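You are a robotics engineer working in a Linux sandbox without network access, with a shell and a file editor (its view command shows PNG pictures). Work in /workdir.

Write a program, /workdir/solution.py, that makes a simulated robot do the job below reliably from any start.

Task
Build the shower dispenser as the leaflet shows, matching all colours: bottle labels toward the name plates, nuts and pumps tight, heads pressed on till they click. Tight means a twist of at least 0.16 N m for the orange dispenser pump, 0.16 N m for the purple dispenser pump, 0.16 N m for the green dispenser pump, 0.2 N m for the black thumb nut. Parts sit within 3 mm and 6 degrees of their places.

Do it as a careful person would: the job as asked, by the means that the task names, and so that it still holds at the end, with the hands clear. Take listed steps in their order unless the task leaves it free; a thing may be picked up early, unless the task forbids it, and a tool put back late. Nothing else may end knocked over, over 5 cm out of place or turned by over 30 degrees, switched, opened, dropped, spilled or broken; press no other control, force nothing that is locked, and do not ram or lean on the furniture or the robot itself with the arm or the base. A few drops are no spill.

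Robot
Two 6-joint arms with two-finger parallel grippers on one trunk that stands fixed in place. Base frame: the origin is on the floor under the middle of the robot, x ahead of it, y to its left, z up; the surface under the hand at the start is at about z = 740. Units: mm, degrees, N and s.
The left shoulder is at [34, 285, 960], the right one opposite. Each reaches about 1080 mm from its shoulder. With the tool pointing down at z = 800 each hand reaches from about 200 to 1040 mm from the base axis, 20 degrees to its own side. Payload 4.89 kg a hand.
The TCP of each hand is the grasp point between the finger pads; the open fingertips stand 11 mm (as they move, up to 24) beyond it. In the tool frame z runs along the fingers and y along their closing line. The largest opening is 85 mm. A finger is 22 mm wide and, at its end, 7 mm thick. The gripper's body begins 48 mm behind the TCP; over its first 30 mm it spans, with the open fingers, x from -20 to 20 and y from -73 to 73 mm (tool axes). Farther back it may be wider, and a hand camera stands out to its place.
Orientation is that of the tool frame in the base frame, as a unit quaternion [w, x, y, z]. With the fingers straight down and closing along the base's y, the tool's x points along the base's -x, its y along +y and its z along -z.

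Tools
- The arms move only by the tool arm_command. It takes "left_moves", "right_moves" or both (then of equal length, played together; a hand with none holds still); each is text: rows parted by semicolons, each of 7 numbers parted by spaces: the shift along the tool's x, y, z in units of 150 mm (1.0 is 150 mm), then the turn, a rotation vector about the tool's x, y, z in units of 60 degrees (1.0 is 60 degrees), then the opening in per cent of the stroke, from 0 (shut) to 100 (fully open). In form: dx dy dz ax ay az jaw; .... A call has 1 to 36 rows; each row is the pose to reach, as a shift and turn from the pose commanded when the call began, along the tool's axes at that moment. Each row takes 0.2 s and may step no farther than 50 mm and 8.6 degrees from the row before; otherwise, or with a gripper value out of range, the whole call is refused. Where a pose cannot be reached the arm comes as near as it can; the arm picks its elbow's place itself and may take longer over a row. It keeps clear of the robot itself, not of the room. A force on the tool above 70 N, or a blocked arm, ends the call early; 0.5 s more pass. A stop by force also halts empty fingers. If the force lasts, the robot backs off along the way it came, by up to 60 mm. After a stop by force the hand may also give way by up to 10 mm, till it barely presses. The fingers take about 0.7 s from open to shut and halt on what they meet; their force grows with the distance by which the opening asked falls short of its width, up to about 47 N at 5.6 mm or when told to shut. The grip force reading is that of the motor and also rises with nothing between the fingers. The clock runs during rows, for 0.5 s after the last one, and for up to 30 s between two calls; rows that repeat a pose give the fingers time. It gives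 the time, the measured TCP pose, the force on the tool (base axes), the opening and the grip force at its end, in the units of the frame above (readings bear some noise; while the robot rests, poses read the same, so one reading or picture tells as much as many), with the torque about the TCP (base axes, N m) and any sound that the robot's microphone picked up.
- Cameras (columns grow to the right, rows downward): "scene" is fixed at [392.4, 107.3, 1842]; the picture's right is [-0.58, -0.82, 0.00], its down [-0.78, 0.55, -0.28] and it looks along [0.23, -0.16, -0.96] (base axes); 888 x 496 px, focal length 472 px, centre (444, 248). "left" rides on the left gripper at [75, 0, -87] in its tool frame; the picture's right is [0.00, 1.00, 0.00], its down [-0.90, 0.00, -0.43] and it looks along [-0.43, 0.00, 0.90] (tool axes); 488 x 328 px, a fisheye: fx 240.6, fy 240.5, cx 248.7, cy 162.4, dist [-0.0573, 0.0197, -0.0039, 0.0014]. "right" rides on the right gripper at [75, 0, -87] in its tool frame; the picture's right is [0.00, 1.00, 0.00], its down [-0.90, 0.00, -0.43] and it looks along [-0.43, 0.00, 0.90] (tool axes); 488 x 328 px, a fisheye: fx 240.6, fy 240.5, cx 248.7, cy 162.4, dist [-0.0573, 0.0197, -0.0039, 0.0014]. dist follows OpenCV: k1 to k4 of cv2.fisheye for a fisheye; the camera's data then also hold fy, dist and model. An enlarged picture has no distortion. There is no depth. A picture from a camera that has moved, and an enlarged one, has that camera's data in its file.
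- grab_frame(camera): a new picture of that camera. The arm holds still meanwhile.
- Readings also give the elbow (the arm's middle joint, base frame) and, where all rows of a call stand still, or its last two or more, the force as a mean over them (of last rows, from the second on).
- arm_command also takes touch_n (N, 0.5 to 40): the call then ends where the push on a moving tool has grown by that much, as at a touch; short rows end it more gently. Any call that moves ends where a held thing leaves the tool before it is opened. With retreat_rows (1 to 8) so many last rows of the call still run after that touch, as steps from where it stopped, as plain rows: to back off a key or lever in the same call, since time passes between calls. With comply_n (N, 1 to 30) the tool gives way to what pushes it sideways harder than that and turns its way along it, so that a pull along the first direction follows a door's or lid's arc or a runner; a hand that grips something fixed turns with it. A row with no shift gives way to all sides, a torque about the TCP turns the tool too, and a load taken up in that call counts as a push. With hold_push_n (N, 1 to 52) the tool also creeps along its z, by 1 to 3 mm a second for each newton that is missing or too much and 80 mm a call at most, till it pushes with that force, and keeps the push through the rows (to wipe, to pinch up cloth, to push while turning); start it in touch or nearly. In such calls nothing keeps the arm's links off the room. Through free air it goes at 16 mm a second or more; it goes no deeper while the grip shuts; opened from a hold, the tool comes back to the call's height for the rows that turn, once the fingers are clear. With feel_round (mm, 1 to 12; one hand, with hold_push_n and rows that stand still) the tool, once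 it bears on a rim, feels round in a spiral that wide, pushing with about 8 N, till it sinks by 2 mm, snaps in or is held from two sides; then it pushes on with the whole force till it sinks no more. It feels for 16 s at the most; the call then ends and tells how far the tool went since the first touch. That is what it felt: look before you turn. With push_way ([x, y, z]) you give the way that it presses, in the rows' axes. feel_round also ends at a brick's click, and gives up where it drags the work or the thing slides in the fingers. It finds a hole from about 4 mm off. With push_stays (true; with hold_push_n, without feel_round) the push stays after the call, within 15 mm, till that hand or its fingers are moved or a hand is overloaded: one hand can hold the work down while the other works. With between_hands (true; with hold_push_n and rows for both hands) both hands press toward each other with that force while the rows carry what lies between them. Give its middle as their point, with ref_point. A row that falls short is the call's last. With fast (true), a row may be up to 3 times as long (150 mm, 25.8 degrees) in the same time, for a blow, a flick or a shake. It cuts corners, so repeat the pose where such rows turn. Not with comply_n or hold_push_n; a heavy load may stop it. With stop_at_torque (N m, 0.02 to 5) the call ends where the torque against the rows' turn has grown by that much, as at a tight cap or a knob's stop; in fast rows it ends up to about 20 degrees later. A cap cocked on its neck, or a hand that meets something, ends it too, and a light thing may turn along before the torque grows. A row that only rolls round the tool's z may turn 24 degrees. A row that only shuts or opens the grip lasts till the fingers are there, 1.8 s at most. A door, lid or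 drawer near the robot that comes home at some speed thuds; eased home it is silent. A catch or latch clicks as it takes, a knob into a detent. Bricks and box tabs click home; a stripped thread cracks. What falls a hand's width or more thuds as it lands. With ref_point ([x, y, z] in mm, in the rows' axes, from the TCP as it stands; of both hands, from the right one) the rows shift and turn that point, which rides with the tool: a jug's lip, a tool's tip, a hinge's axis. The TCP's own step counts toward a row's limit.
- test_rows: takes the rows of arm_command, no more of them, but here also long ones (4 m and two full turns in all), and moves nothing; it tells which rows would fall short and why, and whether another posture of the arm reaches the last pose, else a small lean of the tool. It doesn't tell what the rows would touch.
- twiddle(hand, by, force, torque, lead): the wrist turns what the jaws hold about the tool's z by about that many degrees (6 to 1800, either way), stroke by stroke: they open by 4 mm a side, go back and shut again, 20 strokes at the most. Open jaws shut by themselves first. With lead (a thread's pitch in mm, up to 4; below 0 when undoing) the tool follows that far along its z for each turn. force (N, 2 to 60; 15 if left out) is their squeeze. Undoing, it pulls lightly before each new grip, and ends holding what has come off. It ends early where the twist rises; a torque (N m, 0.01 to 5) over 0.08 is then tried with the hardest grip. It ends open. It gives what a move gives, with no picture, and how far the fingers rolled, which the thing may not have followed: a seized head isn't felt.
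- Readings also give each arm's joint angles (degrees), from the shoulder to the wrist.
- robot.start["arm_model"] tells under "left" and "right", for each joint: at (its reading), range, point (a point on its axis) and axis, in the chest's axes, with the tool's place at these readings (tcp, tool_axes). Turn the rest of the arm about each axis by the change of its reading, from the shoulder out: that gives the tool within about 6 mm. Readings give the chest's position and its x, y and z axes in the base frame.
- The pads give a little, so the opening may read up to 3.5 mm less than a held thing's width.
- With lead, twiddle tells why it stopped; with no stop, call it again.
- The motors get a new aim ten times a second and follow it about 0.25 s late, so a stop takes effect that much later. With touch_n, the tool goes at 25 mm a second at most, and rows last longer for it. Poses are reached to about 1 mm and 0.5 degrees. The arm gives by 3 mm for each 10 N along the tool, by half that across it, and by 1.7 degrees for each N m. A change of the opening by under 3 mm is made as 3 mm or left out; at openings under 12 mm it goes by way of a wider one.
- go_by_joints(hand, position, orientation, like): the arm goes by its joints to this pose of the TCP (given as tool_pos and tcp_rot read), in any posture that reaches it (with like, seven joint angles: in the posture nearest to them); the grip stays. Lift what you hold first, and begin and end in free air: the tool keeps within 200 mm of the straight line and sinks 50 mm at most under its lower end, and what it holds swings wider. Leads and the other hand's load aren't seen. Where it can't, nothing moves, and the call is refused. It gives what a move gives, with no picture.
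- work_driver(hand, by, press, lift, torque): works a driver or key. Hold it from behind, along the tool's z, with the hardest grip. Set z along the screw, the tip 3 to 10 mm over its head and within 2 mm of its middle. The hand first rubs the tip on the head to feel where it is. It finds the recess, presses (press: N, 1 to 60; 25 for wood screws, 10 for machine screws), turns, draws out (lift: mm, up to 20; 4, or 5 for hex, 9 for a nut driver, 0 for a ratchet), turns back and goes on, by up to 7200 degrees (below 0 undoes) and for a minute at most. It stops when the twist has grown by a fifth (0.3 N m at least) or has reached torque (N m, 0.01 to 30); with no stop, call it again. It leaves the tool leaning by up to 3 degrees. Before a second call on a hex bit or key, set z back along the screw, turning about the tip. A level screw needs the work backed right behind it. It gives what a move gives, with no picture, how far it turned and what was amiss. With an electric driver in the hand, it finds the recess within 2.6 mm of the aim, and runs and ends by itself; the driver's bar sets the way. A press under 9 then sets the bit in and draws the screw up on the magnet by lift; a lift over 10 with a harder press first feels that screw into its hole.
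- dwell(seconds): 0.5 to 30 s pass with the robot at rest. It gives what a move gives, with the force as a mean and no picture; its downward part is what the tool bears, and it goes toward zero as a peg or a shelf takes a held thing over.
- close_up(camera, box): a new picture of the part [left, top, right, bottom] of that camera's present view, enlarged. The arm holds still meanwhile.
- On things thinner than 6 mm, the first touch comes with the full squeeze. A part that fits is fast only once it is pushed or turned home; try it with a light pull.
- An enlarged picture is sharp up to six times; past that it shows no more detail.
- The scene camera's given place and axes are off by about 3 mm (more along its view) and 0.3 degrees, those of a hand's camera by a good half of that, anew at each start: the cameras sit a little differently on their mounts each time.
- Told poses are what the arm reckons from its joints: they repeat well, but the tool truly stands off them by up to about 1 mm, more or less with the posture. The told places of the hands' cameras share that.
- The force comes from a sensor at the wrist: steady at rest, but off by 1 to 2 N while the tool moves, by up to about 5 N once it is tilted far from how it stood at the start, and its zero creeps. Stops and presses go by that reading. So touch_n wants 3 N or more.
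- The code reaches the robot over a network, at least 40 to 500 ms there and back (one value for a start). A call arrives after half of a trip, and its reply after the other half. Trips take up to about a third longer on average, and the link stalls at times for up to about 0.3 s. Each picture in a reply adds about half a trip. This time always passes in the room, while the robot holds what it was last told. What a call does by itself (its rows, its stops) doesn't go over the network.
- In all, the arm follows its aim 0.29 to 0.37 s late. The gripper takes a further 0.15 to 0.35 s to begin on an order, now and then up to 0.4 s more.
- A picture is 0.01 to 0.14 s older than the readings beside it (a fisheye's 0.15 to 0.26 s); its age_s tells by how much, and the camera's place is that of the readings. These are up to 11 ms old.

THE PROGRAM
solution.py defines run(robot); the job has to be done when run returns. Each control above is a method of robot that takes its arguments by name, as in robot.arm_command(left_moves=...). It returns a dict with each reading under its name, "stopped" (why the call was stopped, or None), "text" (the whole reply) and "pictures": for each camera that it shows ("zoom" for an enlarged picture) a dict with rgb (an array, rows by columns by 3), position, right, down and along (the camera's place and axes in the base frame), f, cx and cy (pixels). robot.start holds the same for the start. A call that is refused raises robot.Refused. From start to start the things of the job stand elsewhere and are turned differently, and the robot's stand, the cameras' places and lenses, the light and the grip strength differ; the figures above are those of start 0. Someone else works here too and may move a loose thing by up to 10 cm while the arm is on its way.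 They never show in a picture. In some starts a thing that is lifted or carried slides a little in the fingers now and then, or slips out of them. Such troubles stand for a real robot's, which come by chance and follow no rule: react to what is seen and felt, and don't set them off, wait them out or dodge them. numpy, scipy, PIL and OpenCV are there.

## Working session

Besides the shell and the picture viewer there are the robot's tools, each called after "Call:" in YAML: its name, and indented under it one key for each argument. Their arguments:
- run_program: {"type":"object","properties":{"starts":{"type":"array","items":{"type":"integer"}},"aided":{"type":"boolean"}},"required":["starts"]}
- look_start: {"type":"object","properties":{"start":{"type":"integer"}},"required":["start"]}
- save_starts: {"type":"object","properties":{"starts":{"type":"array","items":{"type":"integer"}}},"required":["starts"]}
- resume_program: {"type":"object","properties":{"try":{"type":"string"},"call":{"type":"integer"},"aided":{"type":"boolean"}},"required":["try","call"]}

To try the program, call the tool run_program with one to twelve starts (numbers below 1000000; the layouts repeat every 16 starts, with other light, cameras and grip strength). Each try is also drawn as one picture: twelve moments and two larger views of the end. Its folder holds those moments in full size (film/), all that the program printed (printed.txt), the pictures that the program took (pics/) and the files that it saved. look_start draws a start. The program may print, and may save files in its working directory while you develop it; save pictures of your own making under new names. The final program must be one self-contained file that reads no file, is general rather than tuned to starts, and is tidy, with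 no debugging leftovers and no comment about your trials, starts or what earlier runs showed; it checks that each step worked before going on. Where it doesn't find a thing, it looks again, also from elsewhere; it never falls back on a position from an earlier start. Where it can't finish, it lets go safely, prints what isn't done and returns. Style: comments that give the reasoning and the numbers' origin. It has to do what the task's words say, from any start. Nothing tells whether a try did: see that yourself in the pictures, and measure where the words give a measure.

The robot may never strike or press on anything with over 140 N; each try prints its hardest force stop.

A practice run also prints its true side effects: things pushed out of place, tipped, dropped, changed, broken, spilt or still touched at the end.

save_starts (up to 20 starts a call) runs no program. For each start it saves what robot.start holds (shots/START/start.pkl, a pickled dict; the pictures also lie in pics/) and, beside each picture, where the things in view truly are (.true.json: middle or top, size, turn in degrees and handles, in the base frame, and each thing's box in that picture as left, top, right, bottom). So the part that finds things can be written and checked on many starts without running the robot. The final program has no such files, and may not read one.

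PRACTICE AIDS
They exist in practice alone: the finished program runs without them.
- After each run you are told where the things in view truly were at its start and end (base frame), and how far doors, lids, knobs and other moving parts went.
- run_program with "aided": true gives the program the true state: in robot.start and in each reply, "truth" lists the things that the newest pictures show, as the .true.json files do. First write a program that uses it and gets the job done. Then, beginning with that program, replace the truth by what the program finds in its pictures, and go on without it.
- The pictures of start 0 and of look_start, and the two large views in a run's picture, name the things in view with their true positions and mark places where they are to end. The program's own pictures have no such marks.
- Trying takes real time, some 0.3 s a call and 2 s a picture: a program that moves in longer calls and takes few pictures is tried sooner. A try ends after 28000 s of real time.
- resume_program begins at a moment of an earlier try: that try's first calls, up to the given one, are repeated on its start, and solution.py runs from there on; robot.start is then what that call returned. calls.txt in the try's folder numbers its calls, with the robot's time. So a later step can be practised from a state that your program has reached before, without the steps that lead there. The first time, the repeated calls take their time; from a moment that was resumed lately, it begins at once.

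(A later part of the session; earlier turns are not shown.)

```bash
cd /workdir/dev; cat src/40_recognise.py src/50_plan.py
```

```text
# ---------------------------------------------------------------------------------------------
# Telling how a part lies
# ---------------------------------------------------------------------------------------------

def attitudes(shape):
    """A spread of the ways in which a part can stand, lean or lie."""
    if shape is BAR:
        return [turn(a * Z) for a in range(0, 180, 3)]
    if shape is SPACER:
        return [np.eye(3)] + [turn(a * Z) @ turn(90 * Y) for a in range(0, 180, 6)]
    spins = range(0, 360, 45) if shape is HEAD else (0,)
    if shape is BOTTLE:
        standing = [turn(a * Z) for a in range(0, 90, 15)]
    else:
        standing = [turn(a * Z) @ turn(tilt * Y) for a in spins for tilt in (0, 180)]
    tilts = {NUT: (20, 40, 60, 90, 135), HEAD: (45, 90)}.get(shape, (90,))
    step = 45 if shape is HEAD else 15
    return standing + [turn(a * Z) @ turn(tilt * Y) @ turn(spin * Z)
                       for a in range(0, 360, step) for tilt in tilts for spin in spins]


def crossing(views, pixels):
    """The point nearest to the rays through these pixels."""
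    across = [np.eye(3) - np.outer(ray, ray) for ray in map(unit, map(View.ray, views, pixels))]
    return np.linalg.solve(sum(across), sum(a @ view.eye for a, view in zip(across, views)))


def patch_near(view, colour, point, size):
    """The patch of a colour at a point, with the pieces that a label or a gleam has cut off."""
    scale, uv = float(view.scale(point)), view.project(point)
    blobs = [b for b in view.blobs(colour, scale, view.hidden(point)) if norm(b[0] - uv) < size * scale]
    if not blobs:
        return None
    main = max(blobs, key=lambda b: b[1] / (1 + (norm(b[0] - uv) / (0.5 * size * scale)) ** 2))[2]
    near = cv2.dilate(main.astype(np.uint8), disc(6 * scale)) > 0
    return np.any([mask for _, _, mask in blobs if (mask & near).any()], axis=0)


CLOSING_IN = (3, 3, 2, 2, 1.5, 1.2, 1, 1)  # how far off, in mm, edges are sought in each round


def resting(shape, R, point, level):
    """The pose in which a shape, turned by R, rests on a level with its middle over a point."""
    return pose((*(point - R @ shape.bulk)[:2], level - (shape.points @ R[2]).min()), R)


def plain_to_see(thing, views):
    """Whether a thing's edges, and its colour if it has one, show where they should.

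    Right fits have a support of 0.55 to 0.85 in each view. Print and clutter give as much at
    times, but not the colour; that may in turn be lost to a gleam in one of the views.
    """
    supports = [s for s in (support(thing, [view]) for view in views) if s > 0] or [0]
    if min(supports) < 0.42 or np.mean(supports) < 0.5:
        return False
    paints = [paint_on(thing, view) for view in views] if thing.colour else [1]
    return np.mean([p for p in paints if p is not None] or [0]) > 0.45


def recognise_metal(shape, views, near, levels):
    """Bare metal mirrors what is round it, so only its edges tell where it is."""
    slid = [slide(Thing(shape, resting(shape, R, near, level)), views, (20, 20, 6), 2.0)
            for R in attitudes(shape) for level in levels]
    guesses = [fit(guess, views, FREE, (5, 4, *CLOSING_IN)) for guess, _ in sorted(slid, key=lambda s: -s[1])[:12]]
    guesses = [g for g in guesses if g.points[:, 2].min() > min(levels) - 4 and plain_to_see(g, views)]
    return max(guesses, key=lambda g: support(g, views), default=None)


def recognise(shape, colour, views, near, levels):
    """The pose of a part near a point, from two or more views, or None.

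    levels are the heights of the board and the table.
    """
    if colour is None:
        return recognise_metal(shape, views, near, levels)
    patches = [patch_near(view, colour, near, shape.radius + 25) for view in views]
    if any(patch is None for patch in patches):
        return None
    middle = crossing(views, [np.argwhere(p).mean(0)[::-1] for p in patches])
    guesses = [Thing(shape, pose(middle - R @ shape.bulk, R), colour) for R in attitudes(shape)]
    if colour in COLOURS:
        guesses.sort(key=lambda guess: -overlap(guess, views, patches))
        wide = 0.15 * shape.radius + 2
        guesses = [fit(g, views, FREE, wide * vec(1, 1, 0.7, 0.5), rough=True) for g in guesses[:16]]
    else:  # a black part's patch takes in its shadow, so go by the edges alone
        flat = [Thing(shape, resting(shape, turn(tilt * Y), middle, level), colour)
                for tilt in (0, 180) for level in levels]
        slid = [slide(g, views, (4.5, 4.5, 9), 1.5) for g in guesses]
        slid += [slide(g, views, (12, 12, 0), 1.0) for g in flat]
        guesses = [guess for guess, _ in sorted(slid, key=lambda s: -s[1])[:16]]
    guesses = [fit(guess, views, FREE, CLOSING_IN) for guess in guesses]
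    guesses = [g for g in guesses if g.points[:, 2].min() > min(levels) - 4 and plain_to_see(g, views)
               and overlap(g, views, patches) > (0.55 if colour in COLOURS else 0.3)]
    return max(guesses, key=lambda g: support(g, views) + 0.2 * overlap(g, views, patches), default=None)


def ways_to_slip(thing, T, pads):
    """How a thing can move between the pads of a tool at T: it slides along the tool's x and z
    and swings about its y, and a head may spin about its own axis."""
    turns = [(T[:3, 1], pads)] + [(thing.T[:3, 2], thing.T[:3, 3])] * (thing.shape is HEAD)
    return np.array([(*T[:3, 0], 0, 0, 0), (*T[:3, 2], 0, 0, 0)]
                    + [(*np.cross(axis, thing.middle - pivot), *axis) for axis, pivot in turns]).T


def after_slip(thing, views, T, pads):
    """A held thing where it now is. One camera tells depth poorly, so a slip has to fit clearly
    better than none, the more so the farther it goes, and it can't go upward."""
    ways = ways_to_slip(thing, T, pads)
    starts = [(dx, dz, swung, 0) for dx in (0, -4, 4) for dz in (0, 4, 8, 13) for swung in (0, -7, 7, -15, 15)]
    if thing.shape is HEAD:
        starts += [(0, dz, 0, spun) for dz in (0, 4) for spun in (-30, -20, -10, 10, 20, 30)]
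    seen = []
    for dx, dz, *angles in starts:
        twist = ways @ vec(dx, dz, *np.radians(angles))[:ways.shape[1]]
        guess = thing.at(moved(thing.T, twist, thing.middle))
        for free in [ways] + [ways[:, 2:]] * (dx == dz == 0):
            seen.append(fit(guess, views, free, (3, 2, 1.5, 1, 1, 0.8)))

    def merit(guess):
        slid = apply(guess.T @ inverse(thing.T), pads) - pads
        return support(guess, views) - 0.065 - 0.008 * norm(slid) - 0.1 * max(0, slid[2] - 1)

    best = max(seen, key=merit)
    return best if merit(best) > support(thing, views) else thing


def paint_on(thing, view):
    """How much of the thing's colour shows where it should be; None if that place is hidden."""
    body = Thing(Shape(thing.shape.blocks[:1]), thing.T)
    drawn = view.draw([body])
    seen = drawn & ~view.hidden(thing.middle)
    if not view.holds(view.project(body.points)).all() or seen.sum() <= 0.5 * drawn.sum():
        return None
    return float(view.paint(thing.colour, float(view.scale(thing.middle)))[seen].mean())


def nut_likeness(view, mask, point):
    """Above 0 for a dark patch that could be a nut: solid, and sharp-edged unlike a shadow."""
    scale = float(view.scale(point))
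    solid = cv2.morphologyEx(mask.astype(np.uint8), cv2.MORPH_OPEN, disc(10 * scale)) > 0
    if not 150 < solid.sum() / scale ** 2 < 1600:
        return 0.0
    middle = view.on_level(np.argwhere(solid).mean(0)[::-1], point[2])
    lying = [np.eye(3)] + [turn(a * Z) @ turn(80 * Y) for a in range(0, 360, 30)]
    sharpness = max(slide(Thing(NUT, pose(middle - R @ NUT.bulk, R)), [view], (5, 5, 0), 1.0)[1] for R in lying)
    return 100 * (sharpness - 0.4)


def label_signs(bottle, views):
    """For each of a bottle's four sides, the jump in colour at the upper and lower edges of
    where a label would be (79 and 28 mm up); None for a side that is not in sight."""
    signs = []
    for quarter in range(4):
        side, jumps = bottle.T @ upright((0, 0, 0), 90 * quarter), []
        for view, (on, off) in itertools.product(views, ((75, 84), (33, 22))):
            on, off = (apply(side, [(22, y, z) for y in range(-14, 15, 2)]) for z in (on, off))
            seen = view.shows(on) & view.shows(off)
            if unit(view.eye - on[7]) @ side[:3, 0] > 0.2 and seen.sum() > 7:
                on, off = (sample(view.chroma, view.project(p[seen])[None])[0] for p in (on, off))
                jumps.append(np.median(np.linalg.norm(on - off, axis=1)))
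        signs.append(float(np.mean(jumps)) if len(jumps) > 1 else None)
    return signs


def plate_colours(bracket, view):
    """The colours of the name plates, bay by bay."""
    shares = {}
    for y, colour in itertools.product(BAY_Y, COLOURS):
        points = apply(bracket.T, [(-30, y + dy, z) for dy in range(-22, 23, 2) for z in (9, 11, 13, 15, 17)])
        shares[y, colour] = sample(view.paint(colour, 1.0), view.project(points)[None]).mean()
    return max(itertools.permutations(COLOURS), key=lambda order: sum(shares[key] for key in zip(BAY_Y, order)))


def find_board(view, level):
    """The board's pose from a wide view, or None: an oblong of its size that is less red than
    the table round it, with the bright bar and bracket on it."""
    cell = 5.0
    x, y = np.meshgrid(np.arange(200, 1150, cell), np.arange(-800, 800, cell), indexing="ij")
    uv = view.project(np.stack([x, y, np.full_like(x, level)], -1))
    red, light = sample(view.chroma[..., 0], uv), sample(view.light, uv)
    red = np.clip(red - np.percentile(red, 60), -0.2, 0.0)
    light = np.clip(light - cv2.medianBlur((light * 40).astype(np.uint8), 31) / np.float32(40), 0.0, 0.4)
    offsets = np.stack(np.meshgrid(np.arange(-330, 331, cell), np.arange(-470, 471, cell), indexing="ij"), -1)

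    def rise(image, yaw, middle, half):
        beyond = (np.abs(offsets @ turn(yaw * Z)[:2, :2] - middle[:2]) - half).max(2)
        outside, inside = (beyond > 0) & (beyond < 25), (beyond < 0) & (beyond > -25)
        return cv2.filter2D(image, -1, (inside / inside.sum() - outside / outside.sum()).astype(np.float32))

    yaws = range(-16, 17, 2)
    scores = np.array([0.2 * (rise(light, yaw, BAR_AT, (20, 118)) + rise(light, yaw, BRACKET_AT, (30, 118)))
                       - rise(red, yaw, np.zeros(3), BOARD_HALF) for yaw in yaws])
    k, i, j = np.unravel_index(scores.argmax(), scores.shape)
    if scores.max() < 0.08:
        return None
    return fit(Thing(BOARD, upright((x[i, j], y[i, j], level), yaws[k])), [view], ON_TABLE, (12, 9, 6, 5)).T


def find_leaflet(view, board):
    """The room that the leaflet takes up, behind the board."""
    guesses = [Thing(LEAFLET, board @ upright((260, 0, -BOARD_THICK), yaw) @ pose(R=LEAFLET_LEAN))
               for yaw in range(-20, 21, 4)]
    card = max((slide(guess, [view], (90, 180, 0), 6) for guess in guesses), key=lambda s: s[1])[0]
    return Thing(LEAFLET_ROOM, card.T)


# ---------------------------------------------------------------------------------------------
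# Planning grips and ways
# ---------------------------------------------------------------------------------------------

def cheapest(options, *stages, patience=60):
    """Best-first search over (cost, option) pairs.

    Each stage turns an option into further pairs, whose costs add up. Gives the cheapest option
    that passes all stages, or None; the last stage, the slow one, is tried only so often.
    """
    order = itertools.count()
    heap = [(cost, next(order), 0, option) for cost, option in options]
    heapq.heapify(heap)
    while heap:
        cost, _, level, option = heapq.heappop(heap)
        if level == len(stages):
            return option
        patience -= level == len(stages) - 1
        if patience < 0:
            break
        for extra, refined in stages[level](option):
            heapq.heappush(heap, (cost + extra, next(order), level + 1, refined))
    return None


class Obstacles:
    """The blocks of many things, stacked so that all are tested at once."""

    def __init__(self, things):
        pairs = [(thing.T, block) for thing in things for block in thing.shape.blocks]
        self.R = np.array([T[:3, :3] for T, _ in pairs])
        self.centre = np.array([apply(T, block.centre) for T, block in pairs])
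        self.half = np.array([block.half for _, block in pairs])
        self.radius = np.array([block.radius for _, block in pairs])
        self.extent = (np.abs(self.R) @ self.half[..., None])[..., 0]

    def gaps(self, points, horizon=35.0):
        """Each point's distance from the nearest block, up to the horizon."""
        near = np.all((self.centre + self.extent > points.min(0) - horizon)
                      & (self.centre - self.extent < points.max(0) + horizon), axis=1)
        local = (points - self.centre[near, None]) @ self.R[near]
        return box_distance(local, self.half[near, None], self.radius[near, None]).min(0, initial=horizon)

    def hand_gap(self, T, opening):
        points, padding = hand_skin(round(opening))
        return (self.gaps(apply(T, points)) - padding).min()

    def arm_gap(self, arm, T):
        """The arm's joint housings are about 120 mm across."""
        balls = arm.solve(T).balls
        return -np.inf if balls is None else self.gaps(balls, 95.0).min() - 60


@functools.lru_cache(None)
def hand_skin(opening):
    """Points on the gripper, and how much each is padded for the coarser spacing farther back."""
    fingers = finger_blocks(opening)
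    groups = [(skin(fingers[0::3], 6), 0), (skin(fingers[1::3], 8), 1),
              (skin(fingers[2::3], 12), 2), (skin(HAND_BODY, 18), 5)]
    return np.vstack([p for p, _ in groups]), np.concatenate([np.full(len(p), pad) for p, pad in groups])


def route(arm, obstacles, floor, start, end, openings, load=None):
    """A clear way, straight up, across and straight down, as (cost, its three corners) or None.

    openings are those on the way up and after it; load holds points of what the hand carries,
    in the tool frame. The way across keeps 150 mm over the floor where the arm can: that clears
    a bottle which someone has put elsewhere.
    """
    body = hand_skin(round(openings[1]))[0]
    body = body if load is None else np.vstack([body, load])

    def gap(T, opening=openings[1], loaded=load is not None):
        carried = obstacles.gaps(apply(T, load)).min() if loaded else np.inf
        return min(obstacles.hand_gap(T, opening), obstacles.arm_gap(arm, T), carried)

    def rises(low, high, opening):
        least = min(gap(low, opening, False) - 0.5, 0.5)
        poses = np.linspace(low, high, int((high - low)[2, 3] / 15) + 2)
        return all(gap(T, opening, False) > least for T in poses)

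    best = None
    for level in (150, 170, 200, 240, 290, 135, 110, 85, 60):
        a, b = (shifted(T, max(0, floor + level - apply(T, body)[:, 2].min()) * Z) for T in (start, end))
        lifts = arm.solve(a).spare > min(0.8, arm.solve(start).spare - 0.1)
        if not (lifts and arm.reaches(b) and gap(b) > 10):
            continue
        needed = np.clip(gap(a) - 1, 2, 10)  # a hand that starts in a tight spot has to get out
        across = gap(a) > needed and arm.line(a, b, 25, 12, spare=0.5)
        if not across:
            continue
        least = min(gap(T) for T in [a] + across)
        cost = 2 * max(0, 25 - least) + 0.1 * max(0, 150 - level)
        if (least > needed and (best is None or cost < best[0])
                and rises(start, a, openings[0]) and rises(end, b, openings[1])):
            best = cost, (a, b, end)
            if least > 25:
                break
    return best


# Where the pads may bear on each part: the middle of a line along its axis, half of that line's
# length, the width there, the closing direction, how far that may be turned about the axis,
# and a cost. A bottle's flat faces square it to the hand, so they come before its neck.
# A head that lies on its side can only be taken between its back and the tip of its nozzle.
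Pinch = collections.namedtuple("Pinch", "point span width across play cost")
PINCHES = {
    BOTTLE: [Pinch(vec(0, 0, 78), 12, 44, X, 0, 0), Pinch(vec(0, 0, 78), 12, 44, Y, 0, 0),
             Pinch(vec(0, 0, 109), 10, 22.5, X, 90, 12)],
    SPACER: [Pinch(vec(0, 0, 84), 10, 15, X, 90, 0)],
    BAR: [Pinch(vec(0, 0, 4), 4, 40, X, 0, 0)],
    NUT: [Pinch(vec(0, 0, 9), 5, 26, X, 90, 0)],
    PUMP: [Pinch(vec(0, 0, 9.5), 7, 33, X, 90, 0)],
    HEAD: [Pinch(vec(0, 0, 9.5), 7, 21, Y, 22, 0), Pinch(vec(7.1, 0, 15), 3, 35.3, X, 18, 25)],
}
# How low the fingertips may be on a part that is fitted, in its own frame. They clear the
# bottles' shoulders under the bar, and the bar under the nuts and pumps, by 3 mm and more.
LOWEST_TIP = {BAR: 0.5, PUMP: 3.5}

# G is the tool's pose in the part's frame, up the part's direction that is to be on top when it
# is put down, and back how far the tool retreats along its z to get clear of the part.
Grip = collections.namedtuple("Grip", "G width up back")


def closing_directions(thing, pinch):
    """Directions, in the thing's frame, along which the pads may close on a pinch."""
    level = np.cross(thing.T[2, :3], Z) if tilt_of(thing.T) % 180 > 3 else pinch.across
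    best = np.clip(wrap(heading(level) - heading(pinch.across), 180), -pinch.play, pinch.play)
    spins = {best, 0} | {a for a in best + np.arange(-165, 180, 15) if -pinch.play <= a <= pinch.play}
    return [(sign * turn(a * Z) @ pinch.across, a) for a in spins for sign in (1, -1)]


def grips(thing, obstacles, pinches, leans, to_side):
    """(cost, grip) pairs for a thing, with the tool at these angles to its axis.

    For each way to turn the tool, it is shifted till the pads cover most of the pinch while
    the fingertips stay off the table, here and where the thing is put down: upright, or on its
    side if so asked.
    """
    depth, aside = (a.ravel() for a in np.meshgrid((15, 11, 8, 6, 4.5, 3, 1.5, 0), (0, 3, -3, 6, -6, 9, -9)))
    for pinch in pinches:
        along = np.linspace(-pinch.span, pinch.span, 9)
        corners = np.array([(x, s * (pinch.width / 2 + y), 0) for x in (-11, 11) for y in (0, 14) for s in (1, -1)])
        for (closing, spin), lean in itertools.product(closing_directions(thing, pinch), leans):
            approach = turn(lean * closing) @ -Z
            R = np.array([np.cross(closing, approach), closing, approach]).T
            up = np.cross(closing, Z) * np.sign(-approach @ np.cross(closing, Z)) if to_side else Z
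            steepness = np.degrees(np.arccos(np.clip([-approach @ thing.T[2, :3], -approach @ up], -1, 1)))
            if steepness.max() > (91 if thing.shape is BOTTLE else 68):
                continue
            tips = pinch.point + depth[:, None] * approach + aside[:, None] * R[:, 0]
            inside = np.minimum(depth[:, None] - along * approach[2], 11 - abs(along * R[2, 0] - aside[:, None]))
            cover = ramp(inside, 0, 4).mean(1)
            ends = tips[:, None] + corners @ R.T
            here = obstacles.gaps(apply(thing.T, ends).reshape(-1, 3)).reshape(len(tips), -1).min(1)
            sole = (thing.shape.points @ up).min() + 3
            there = 3 + (ends @ up).min(1) - (sole if to_side else LOWEST_TIP.get(thing.shape, sole))
            spare = np.minimum(here, there)
            cost = (30 * (1 - cover) + 8 * np.maximum(3 - spare, 0) + 0.4 * abs(aside) - 0.1 * depth
                    + np.where((cover < 0.35) | (spare < 1.2), np.inf, 0))
            if np.isfinite(cost.min()):
                G = pose(tips[cost.argmin()] - tip_reach(pinch.width) * approach, R)
                local = apply(inverse(G), thing.shape.points)
                back = min(tip_reach(pinch.width) - local[:, 2].min() + 15, 75)
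                skew = 0.2 * abs(spin) if pinch.play < 90 else 0
                yield (cost.min() + pinch.cost + skew + (steepness ** 2).sum() / 150 + 6 * (lean != 0),
                       Grip(G, pinch.width, up, back))


def backed_off(T, by):
    return shifted(T, -by * T[:3, 2])


# goal is the part's pose when it is let go, opening the one with which the fingers go round it.
Plan = collections.namedtuple("Plan", "arm thing grip opening goal")
LET_GO = 9.0  # how much wider than a part the fingers open to leave it


def plan_move(arms, ground, others, floor, options, goals):
    """The best way to move a thing, or None.

    options are (cost, (thing, grip)) pairs; goals gives (cost, pose) pairs for a grip.
    Room to the side is worth a cost; the fingertips are meant to come close to the ground.
    """
    room, everything, ground = Obstacles(others), Obstacles(ground + others), Obstacles(ground)

    def crowding(arm, T, grip, opening):
        """The cost of gripping or letting go at T; infinite if the hand has no room."""
        ready = backed_off(T, grip.back)
        if not (arm.reaches(T) and arm.reaches(ready)):
            return np.inf
        stances = ((T, grip.width), (T, opening), ((T + ready) / 2, opening), (ready, opening))
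        gap = min(room.hand_gap(*stance) for stance in stances)
        if (min(gap, ground.hand_gap(T, grip.width), ground.hand_gap(T, opening)) < 1
                or min(everything.arm_gap(arm, T), everything.arm_gap(arm, ready)) < 12):
            return np.inf
        return (3 * max(0, 9 - gap) + abs(arm.solve(T).roll) / 30 + norm(T[:3, 3] - arm.shoulder) / 30
                + arm.dislike(T))

    def take(option):
        thing, grip = option
        T = thing.T @ grip.G
        if Obstacles([thing]).hand_gap(T, grip.width + 6) > 0:
            for arm in arms:
                cost, opening = min((crowding(arm, T, grip, grip.width + spare) + extra, grip.width + spare)
                                    for spare, extra in ((16, 0), (9, 8)))
                if np.isfinite(cost):
                    yield cost, Plan(arm, thing, grip, opening, None)

    def put(plan):
        for cost, goal in goals(plan.grip):
            cost += crowding(plan.arm, goal @ plan.grip.G, plan.grip, plan.grip.width + LET_GO)
            if np.isfinite(cost):
                yield cost + norm(turn_of(goal[:3, :3] @ plan.thing.T[:3, :3].T)) / 40, plan._replace(goal=goal)

    def carry(plan):
        arm, thing, grip, opening, goal = plan
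        load = apply(inverse(grip.G), thing.shape.skin)
        way = route(arm, everything, floor, thing.T @ grip.G, goal @ grip.G, [grip.width] * 2, load)
        ready = backed_off(thing.T @ grip.G, grip.back)
        if way and route(arm, everything, floor, ready, ready, [opening] * 2):
            yield way[0], plan

    return cheapest(options, take, put, carry, patience=1200)
```

```bash
cd /workdir/dev; cat src/60_bench.py
```

```text
# ---------------------------------------------------------------------------------------------
# The bench: what is where, and the looking that it takes to know
# ---------------------------------------------------------------------------------------------

KIT = {(shape, colour): 1 for shape in (BOTTLE, PUMP, HEAD) for colour in COLOURS}
KIT.update({(SPACER, None): 2, (BAR, None): 1, (NUT, "black"): 2})
HOLDERS = {SPACER: PEGS_AT, BAR: [BAR_AT], PUMP: RACK_SEATS}
TABLE_HEIGHT = 740.0  # as described; the hand cameras measure it

# Tool poses over the board for the left hand, mirrored for the right: x, y, z, yaw and lean.
# Turning the hand shows how its camera is turned and shifted, leaning it how far forward it sits.
CALIBRATION_POSES = [((-130, 0, 210), 0, (0, 0, 0)), ((-30, 40, 210), -90, (0, 0, 0)),
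                     ((-30, -40, 210), 90, (0, 0, 0)), ((0, 130, 190), 0, (-30, 0, 0)),
                     ((-130, 0, 180), 90, (0, -30, 0))]
# Wide views: two that cover a half of the table, then those that see behind the rack, into the
# far corners and past whatever stands in the way.
SURVEY_POSES = [((-10, 150, 340), 0, (0, 12, 0)), ((-10, 400, 340), 0, (0, 12, 0))]
FURTHER_POSES = [((190, 290, 250), 0, (0, 0, 0)), ((-60, 0, 280), 0, (0, 0, 0)),
                 ((150, 430, 260), 90, (15, 0, 0)), ((-80, 430, 280), 0, (25, 0, 0)),
                 ((120, 60, 230), 0, (0, -10, 0)), ((-160, 270, 230), 0, (0, -15, 0)),
                 ((220, 420, 260), 0, (10, -20, 0))]


def ball(middle, radius):
    return middle + radius * np.vstack([np.eye(3), -np.eye(3), np.zeros(3)])


class Bench:
    def __init__(self, robot):
        self.robot = robot
        self.arms = [Arm(robot, "left"), Arm(robot, "right")]
        self.board = self.leaflet = self.bracket = self.colours = None
        self.loose, self.fitted = [], {}
        self.surveyed = False

    # -- The map ------------------------------------------------------------------------------

    @property
    def floor(self):
        return self.board[2, 3]

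    @property
    def levels(self):
        return self.floor, self.floor - BOARD_THICK

    def ground(self):
        return [Thing(BOARD, self.board), Thing(TABLE, self.board)]

    def others(self, without=None):
        things = [Thing(WOODWORK, self.board), Thing(WALLS, self.board), self.leaflet, self.bracket,
                  *self.loose, *self.fitted.values()]
        return [thing for thing in things if thing is not without]

    def of_kind(self, shape, colour):
        return [t for t in self.loose if t.shape is shape and t.colour == colour]

    def missing(self):
        known = collections.Counter((t.shape, t.colour) for t in [*self.loose, *self.fitted.values()])
        return [kind for kind, count in KIT.items() if known[kind] < count]

    def replace(self, old, new):
        self.loose = [t for t in self.loose if t is not old] + ([new] if new else [])
        return new

    # -- Getting about ------------------------------------------------------------------------

    @staticmethod
    def parking(arm):
        """High, beside the trunk: out of the other arm's way and of the scene camera's."""
        return tool_down((330, 370 * arm.sign, 1100))

    def nearest_arm(self, point):
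        return self.arms[int(point[1] < self.board[1, 3])]

    def park(self, arm):
        if norm(arm.T[:3, 3] - self.parking(arm)[:3, 3]) > 20:
            self.travel(arm, self.parking(arm), alone=False)

    def travel(self, arm, goal, opening=FULL_OPEN, load=None, alone=True):
        """Takes the hand to a pose, with the other arm out of the way."""
        if alone:
            self.park(self.arms[arm is self.arms[0]])
        way = self.way_to(arm, goal, opening, load)
        if way is None and arm.way_in:  # out of a tight spot by the way it came
            back, arm.way_in = arm.way_in[::-1], []
            arm.go(*back)
            way = self.way_to(arm, goal, opening, load)
        if way is None:
            arm.mishaps.append(goal)
            raise Trouble(f"no way for the {arm.side} arm")
        arm.way_in = []
        if load is None:
            arm.go(*way, opening=opening)
            arm.way_in = way[-2:]
        else:  # a load stays up, to be let down by touch
            arm.go(*way[:-1])
            arm.way_in = way[-2:-1]

    def way_to(self, arm, goal, opening, load):
        """The corners of a clear way, if need be by the parking place; or None."""
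        obstacles = Obstacles(self.ground() + self.others())
        openings = (arm.width, opening if load is None else arm.width)
        for stops in ([goal], [self.parking(arm), goal]):
            legs = [route(arm, obstacles, self.floor, a, b, openings, load) for a, b in zip([arm.T] + stops, stops)]
            if all(legs):
                return [T for _, corners in legs for T in corners]
        return None

    def over_board(self, arm, place, yaw, lean):
        mirror = vec(1, arm.sign, 1)
        return self.board @ tool_down(mirror * place, yaw * arm.sign, mirror * lean * arm.sign)

    def viewpoint(self, arm, points, screens, earlier, facing):
        """A tool pose from which the camera sees some points unhidden, and from a new side."""
        middle, radius = points.mean(0), np.linalg.norm(points - points.mean(0), axis=1).max()
        obstacles = Obstacles(self.ground() + self.others())
        screens = [t for t in screens if Obstacles([t]).gaps(middle[None], 250.0)[0] < 250]
        points, spread = points[::len(points) // 40 + 1], min(13, 3 + radius / 8)
        yaw_now = yaw_and_lean(arm.T)[0]

        def sides():
            for azimuth, zenith in itertools.product(range(0, 360, 30), (15, 28, 42, 58)):
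                way = turn(azimuth * Z) @ turn(zenith * Y) @ Z
                # The fingertips are 100 mm under the camera, and are to clear a standing bottle.
                eye = middle + way * max(175 + 1.6 * radius, (self.floor + 245 - middle[2]) / way[2])
                apart = min([norm(swing(way, unit(e - middle))) for e in earlier] + [50])
                yield (0.3 * abs(zenith - 28) + (50 - apart)
                       + (0 if facing is None else 200 * max(0, 0.45 - way @ facing))), eye

        def sight_lines(eye):
            entry = np.min([t.entry(eye, points - eye) for t in screens] + [np.full(len(points), np.inf)], 0)
            yield 100 * np.mean(entry < 0.99) + 15 * np.mean(np.isfinite(entry)), eye

        def stances(eye):
            way = unit(middle - eye)
            for yaw, lean in itertools.product(range(-135, 136, 45), (0, 0.5, 1)):
                R = tool_down(eye, yaw, lean * swing(-Z, way))[:3, :3]
                x, y, z = way @ R
                ahead, aside = np.degrees(np.arctan2([-x, abs(y)], z))
                T = pose(eye - R @ CAMERA[:3, 3], R)
                # Between -13 and 37 degrees from the tool's axis no finger is in the picture.
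                if -12 + spread < ahead < 37 - spread and aside < 33 and arm.reaches(T):
                    effort = abs(yaw - yaw_now) / 12 + norm(T[:3, 3] - arm.T[:3, 3]) / 50 + 14 * lean
                    yield effort + arm.dislike(T), T

        def has_room(T):
            if min(obstacles.hand_gap(T, FULL_OPEN), obstacles.arm_gap(arm, T)) > 18:
                yield 0, T

        T = cheapest(sides(), sight_lines, stances, has_room, patience=300)
        if T is None:
            raise Trouble("no place to look from")
        return T

    def study(self, arm, points, subject=None, earlier=(), count=2, facing=None):
        """Adds close views of some points, which belong to the subject if that is on the map."""
        views, screens = list(earlier), self.others(subject)
        middle, radius = points.mean(0), np.linalg.norm(points - points.mean(0), axis=1).max()
        for _ in range(count):
            self.travel(arm, self.viewpoint(arm, points, screens, [v.eye for v in views], facing))
            views.append(arm.look(ball(middle, radius + 28)).behind(screens + self.ground()))
        return views

    # -- First bearings -----------------------------------------------------------------------

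    def take_bearings(self):
        for arm in self.arms:
            arm.go(at_height(arm.T, max(arm.T[2, 3], 1040)), self.parking(arm), opening=FULL_OPEN)
        scene = View(self.robot.grab_frame(camera="scene")["pictures"]["scene"], Camera())
        self.board = find_board(scene, TABLE_HEIGHT + BOARD_THICK)
        for arm in self.arms:
            if self.board is None:
                arm.go(tool_down((540, 100 * arm.sign, 1250)))
                wide = arm.look(np.array([(x, y, TABLE_HEIGHT) for x in (400, 950) for y in (-600, 600)]))
                self.board = find_board(wide, TABLE_HEIGHT + BOARD_THICK)
                arm.go(self.parking(arm))
        if self.board is None:
            raise Trouble("the parts board is not to be seen")
        self.leaflet = find_leaflet(scene, self.board)
        self.bracket = Thing(BRACKET, self.board @ pose(BRACKET_AT))
        levels = [self.calibrate(arm) for arm in self.arms]
        self.board = at_height(self.board, np.mean(levels))
        self.bracket = self.bracket.at(at_height(self.bracket.T, self.floor))

    def calibrate(self, arm):
        """Learns a hand camera's errors on the bar and the bracket; gives the board's level."""
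        views = []
        for stance in CALIBRATION_POSES:
            self.travel(arm, self.over_board(arm, *stance))
            corners = [(x, y, z) for x, z in ((-135, 20), (95, 0), (45, 125)) for y in (-140, 140)]
            views.append(arm.look(apply(self.board, corners)).behind([]))
        both = Thing(Shape([BOARD.blocks[0]], [BAR.marks + BAR_AT, BRACKET.marks + BRACKET_AT], slice(0)), self.board)
        both = fit(slide(both, views, (24, 24, 0), 2)[0], views, LEVEL, (5, 4, 3))
        bar, bracket = Thing(BAR, both.T @ pose(BAR_AT)), Thing(BRACKET, both.T @ pose(BRACKET_AT))
        bar, = calibrate([bar], views, arm.camera, (4, 3, 2, 1.5))
        bracket = slide(bracket.at(at_height(bracket.T, bar.T[2, 3] - BAR_AT[2])), views, (4, 4, 0), 0.5)[0]
        bar, bracket = calibrate([bar, bracket], views, arm.camera, (1.5, 1.2, 1, 1, 1))
        if support(bracket, views) < 0.5:
            raise Trouble("the bracket is not to be seen")
        self.bracket, self.board = bracket, bracket.T @ pose(-BRACKET_AT)
        bare = apply(self.board, [(x, y, 0) for x in range(-60, -10, 5) for y in range(-120, 121, 10)])
        arm.camera.tint = np.median(np.vstack([sample(v.chroma, v.project(bare)[None])[0] for v in views]), axis=0)
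        self.colours = plate_colours(bracket, views[0])
        return self.floor

    # -- Finding parts ------------------------------------------------------------------------

    def at_rest(self, thing, views):
        """Sets a thing exactly upright, if it is nearly so on the board, the table or its holder."""
        T = thing.T
        if thing.shape in (SPACER, BAR) and T[2, 2] < 0:  # these are the same either way up
            T = T @ pose(2 * thing.shape.bulk, turn(180 * Y))
        levels = self.floor + vec(0, -BOARD_THICK, *[at[2] for at in HOLDERS.get(thing.shape, [])])
        level = levels[np.abs(levels - T[2, 3]).argmin()]
        if tilt_of(T) > 4 or abs(level - T[2, 3]) > 3.5:
            return thing.at(T)
        return fit(thing.at(upright((*T[:2, 3], level), yaw_of(T))), views, ON_TABLE, (1.5, 1, 1))

    def measure(self, arm, thing):
        """Looks closely at a loose thing and updates the map; None if it is not there."""
        views = self.study(arm, thing.points, thing)
        found = None
        if not thing.colour or self.in_holder(thing):
            guess = fit(slide(thing, views, (6, 6, 0), 1.0)[0], views, FREE, CLOSING_IN[2:])
            found = guess if plain_to_see(guess, views) else None
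        found = found or recognise(thing.shape, thing.colour, views, thing.middle, self.levels)
        found = self.replace(thing, found and self.at_rest(found, views))
        if found and found.shape is BOTTLE:
            found = self.replace(found, self.turned_to_label(arm, found, views))
        return found

    def in_holder(self, thing):
        return any(norm(apply(self.board, at) - thing.T[:3, 3]) < 8 for at in HOLDERS.get(thing.shape, []))

    def turned_to_label(self, arm, bottle, views):
        """The same bottle, with its frame's x on the side that bears the label."""
        for attempt in range(4):
            signs = label_signs(bottle, views)
            open_sides = [k for k in range(4) if signs[k] is None]
            best = max(range(4), key=lambda k: signs[k] or 0)
            if (signs[best] or 0) > 0.2 or len(open_sides) == 1:
                quarter = best if (signs[best] or 0) > 0.2 else open_sides[0]
                return bottle.at(bottle.T @ upright((0, 0, 0), 90 * quarter))
            normals = [bottle.T[:3, :3] @ turn(90 * k * Z) @ X for k in open_sides or range(4)]
            normals = [n for n in normals if n[2] > -0.7]
            views = self.study(arm, bottle.points, bottle, views, 1, normals[attempt % len(normals)])
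        raise Trouble(f"the {bottle.colour} bottle's label is not to be seen")

    def wide_view(self, arm, stance):
        """A view of the table from a stance, drawn in toward the shoulder if out of reach."""
        T, obstacles = self.over_board(arm, *stance), Obstacles(self.others())
        for _ in range(12):
            if arm.reaches(T) and min(obstacles.hand_gap(T, FULL_OPEN), obstacles.arm_gap(arm, T)) > 20:
                break
            T = shifted(T, 20 * unit(vec(1, 1, 0) * (self.board[:3, 3] + (-400, 200 * arm.sign, 0) - T[:3, 3])))
        self.travel(arm, T)
        corners = [(x, y, 350) for x in (-300, 140) for y in (-230, 230)]
        return arm.look(apply(arm.T, corners))

    def sightings(self, view):
        """Patches of colour on the table that no known thing explains: (area, colour, point)."""
        scale = float(view.scale(view.on_level(view.centre, self.floor)))
        x, y, _ = np.moveaxis(apply(inverse(self.board), view.on_level(view.pixels(), self.floor - BOARD_THICK)), 2, 0)
        blind, found = view.draw(view.hand, 5) | (x < TABLE_FRONT + 6) | (x > 500) | (abs(y) > TABLE_SIDE - 40), []
        for colour in sorted({colour for _, colour in self.missing() if colour}):
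            alike = [t for t in self.others() if t.shape is not WALLS and (
                colour == "black" or t.colour == colour or t.shape is LEAFLET_ROOM
                or t.shape is (WOODWORK if colour == "orange" else None))]
            plates = [] if len(self.fitted) > 5 else [Thing(Shape(BRACKET.blocks[3:4]), self.bracket.T)]
            for uv, area, mask in view.blobs(colour, scale, blind | view.draw(alike + plates, 3 + 3 * scale)):
                point = view.on_level(uv, self.floor + (45 if area > 1500 else 5))
                merit = nut_likeness(view, mask, point) if colour == "black" else area - 60
                found.append((merit, colour, point))
        return found

    def examine(self, colour, point, large):
        """Looks closely at a sighting, and puts what it is on the map."""
        arm = self.nearest_arm(point)
        views = self.study(arm, ball(point, 65 if large else 25))
        for shape in (BOTTLE, NUT, HEAD, PUMP):
            if (shape, colour) in self.missing():
                thing = recognise(shape, colour, views, point, self.levels)
                if thing and all(norm(thing.middle - t.middle) > 12 for t in self.others()):
                    self.loose.append(self.at_rest(thing, views))
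                    return

    def check_holders(self, views):
        """Puts on the map the spacers, bar and pumps that are in their holders."""
        for shape, places in HOLDERS.items():
            for place in places:
                T = self.board @ pose(place)
                colours = [colour for s, colour in self.missing() if s is shape]
                if not colours or any(norm(t.T[:3, 3] - T[:3, 3]) < 15 for t in self.loose):
                    continue
                if shape is PUMP:
                    paints = {c: max(paint_on(Thing(PUMP, T, c), v) or 0 for v in views) for c in COLOURS}
                    # The rack's wood has something of orange, so the other colours go first.
                    colour = max(paints, key=lambda c: paints[c] * (0.3 if c == "orange" else 1))
                    if colour not in colours:
                        continue
                self.loose.append(Thing(shape, T, colour if shape is PUMP else None))
                if self.surveyed:  # by now it may well be empty
                    self.measure(self.nearest_arm(T[:3, 3]), self.loose[-1])

    def follow_up(self, views, tried):
        """Examines what these views show of the missing parts, the largest first."""
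        for thing in self.loose:
            paints = [paint_on(thing, v.behind(self.others(thing))) for v in views if thing.colour]
            if max((p for p in paints if p is not None), default=1) < 0.1:
                self.replace(thing, None)
        while True:
            fresh = [s for view in views for s in self.sightings(view)
                     if s[0] > 0 and all(s[1] != colour or norm(s[2] - point) > 25 for colour, point in tried)]
            if not fresh:
                return
            merit, colour, point = max(fresh, key=lambda s: s[0])
            tried.append((colour, point))
            try:
                self.examine(colour, point, merit > 1500)
            except Trouble as trouble:
                print("passing over a sighting:", trouble)

    def survey(self, wanted=()):
        """Looks the table over; goes on from further places while a wanted kind is missing."""
        views = [self.wide_view(arm, stance) for arm in self.arms[::-1] for stance in SURVEY_POSES]
        self.check_holders(views)
        self.surveyed = True
        self.follow_up(views, [])
        for stance, arm in itertools.product(FURTHER_POSES, self.arms[::-1]):
            if all(self.of_kind(*kind) for kind in wanted):
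                break
            self.follow_up([self.wide_view(arm, stance)], [])

    def locate(self, shape, colour, near):
        """The loose part of a kind that is nearest to a point, freshly measured."""
        for searched in (False, False, True):
            if not self.of_kind(shape, colour):
                self.survey([(shape, colour)])
                searched = True
            thing = min(self.of_kind(shape, colour), key=lambda t: norm(t.middle - near), default=None)
            thing = thing and self.measure(self.nearest_arm(thing.middle), thing)
            if thing:
                return thing
            if searched:
                break
        raise Trouble("it is not to be found")
```

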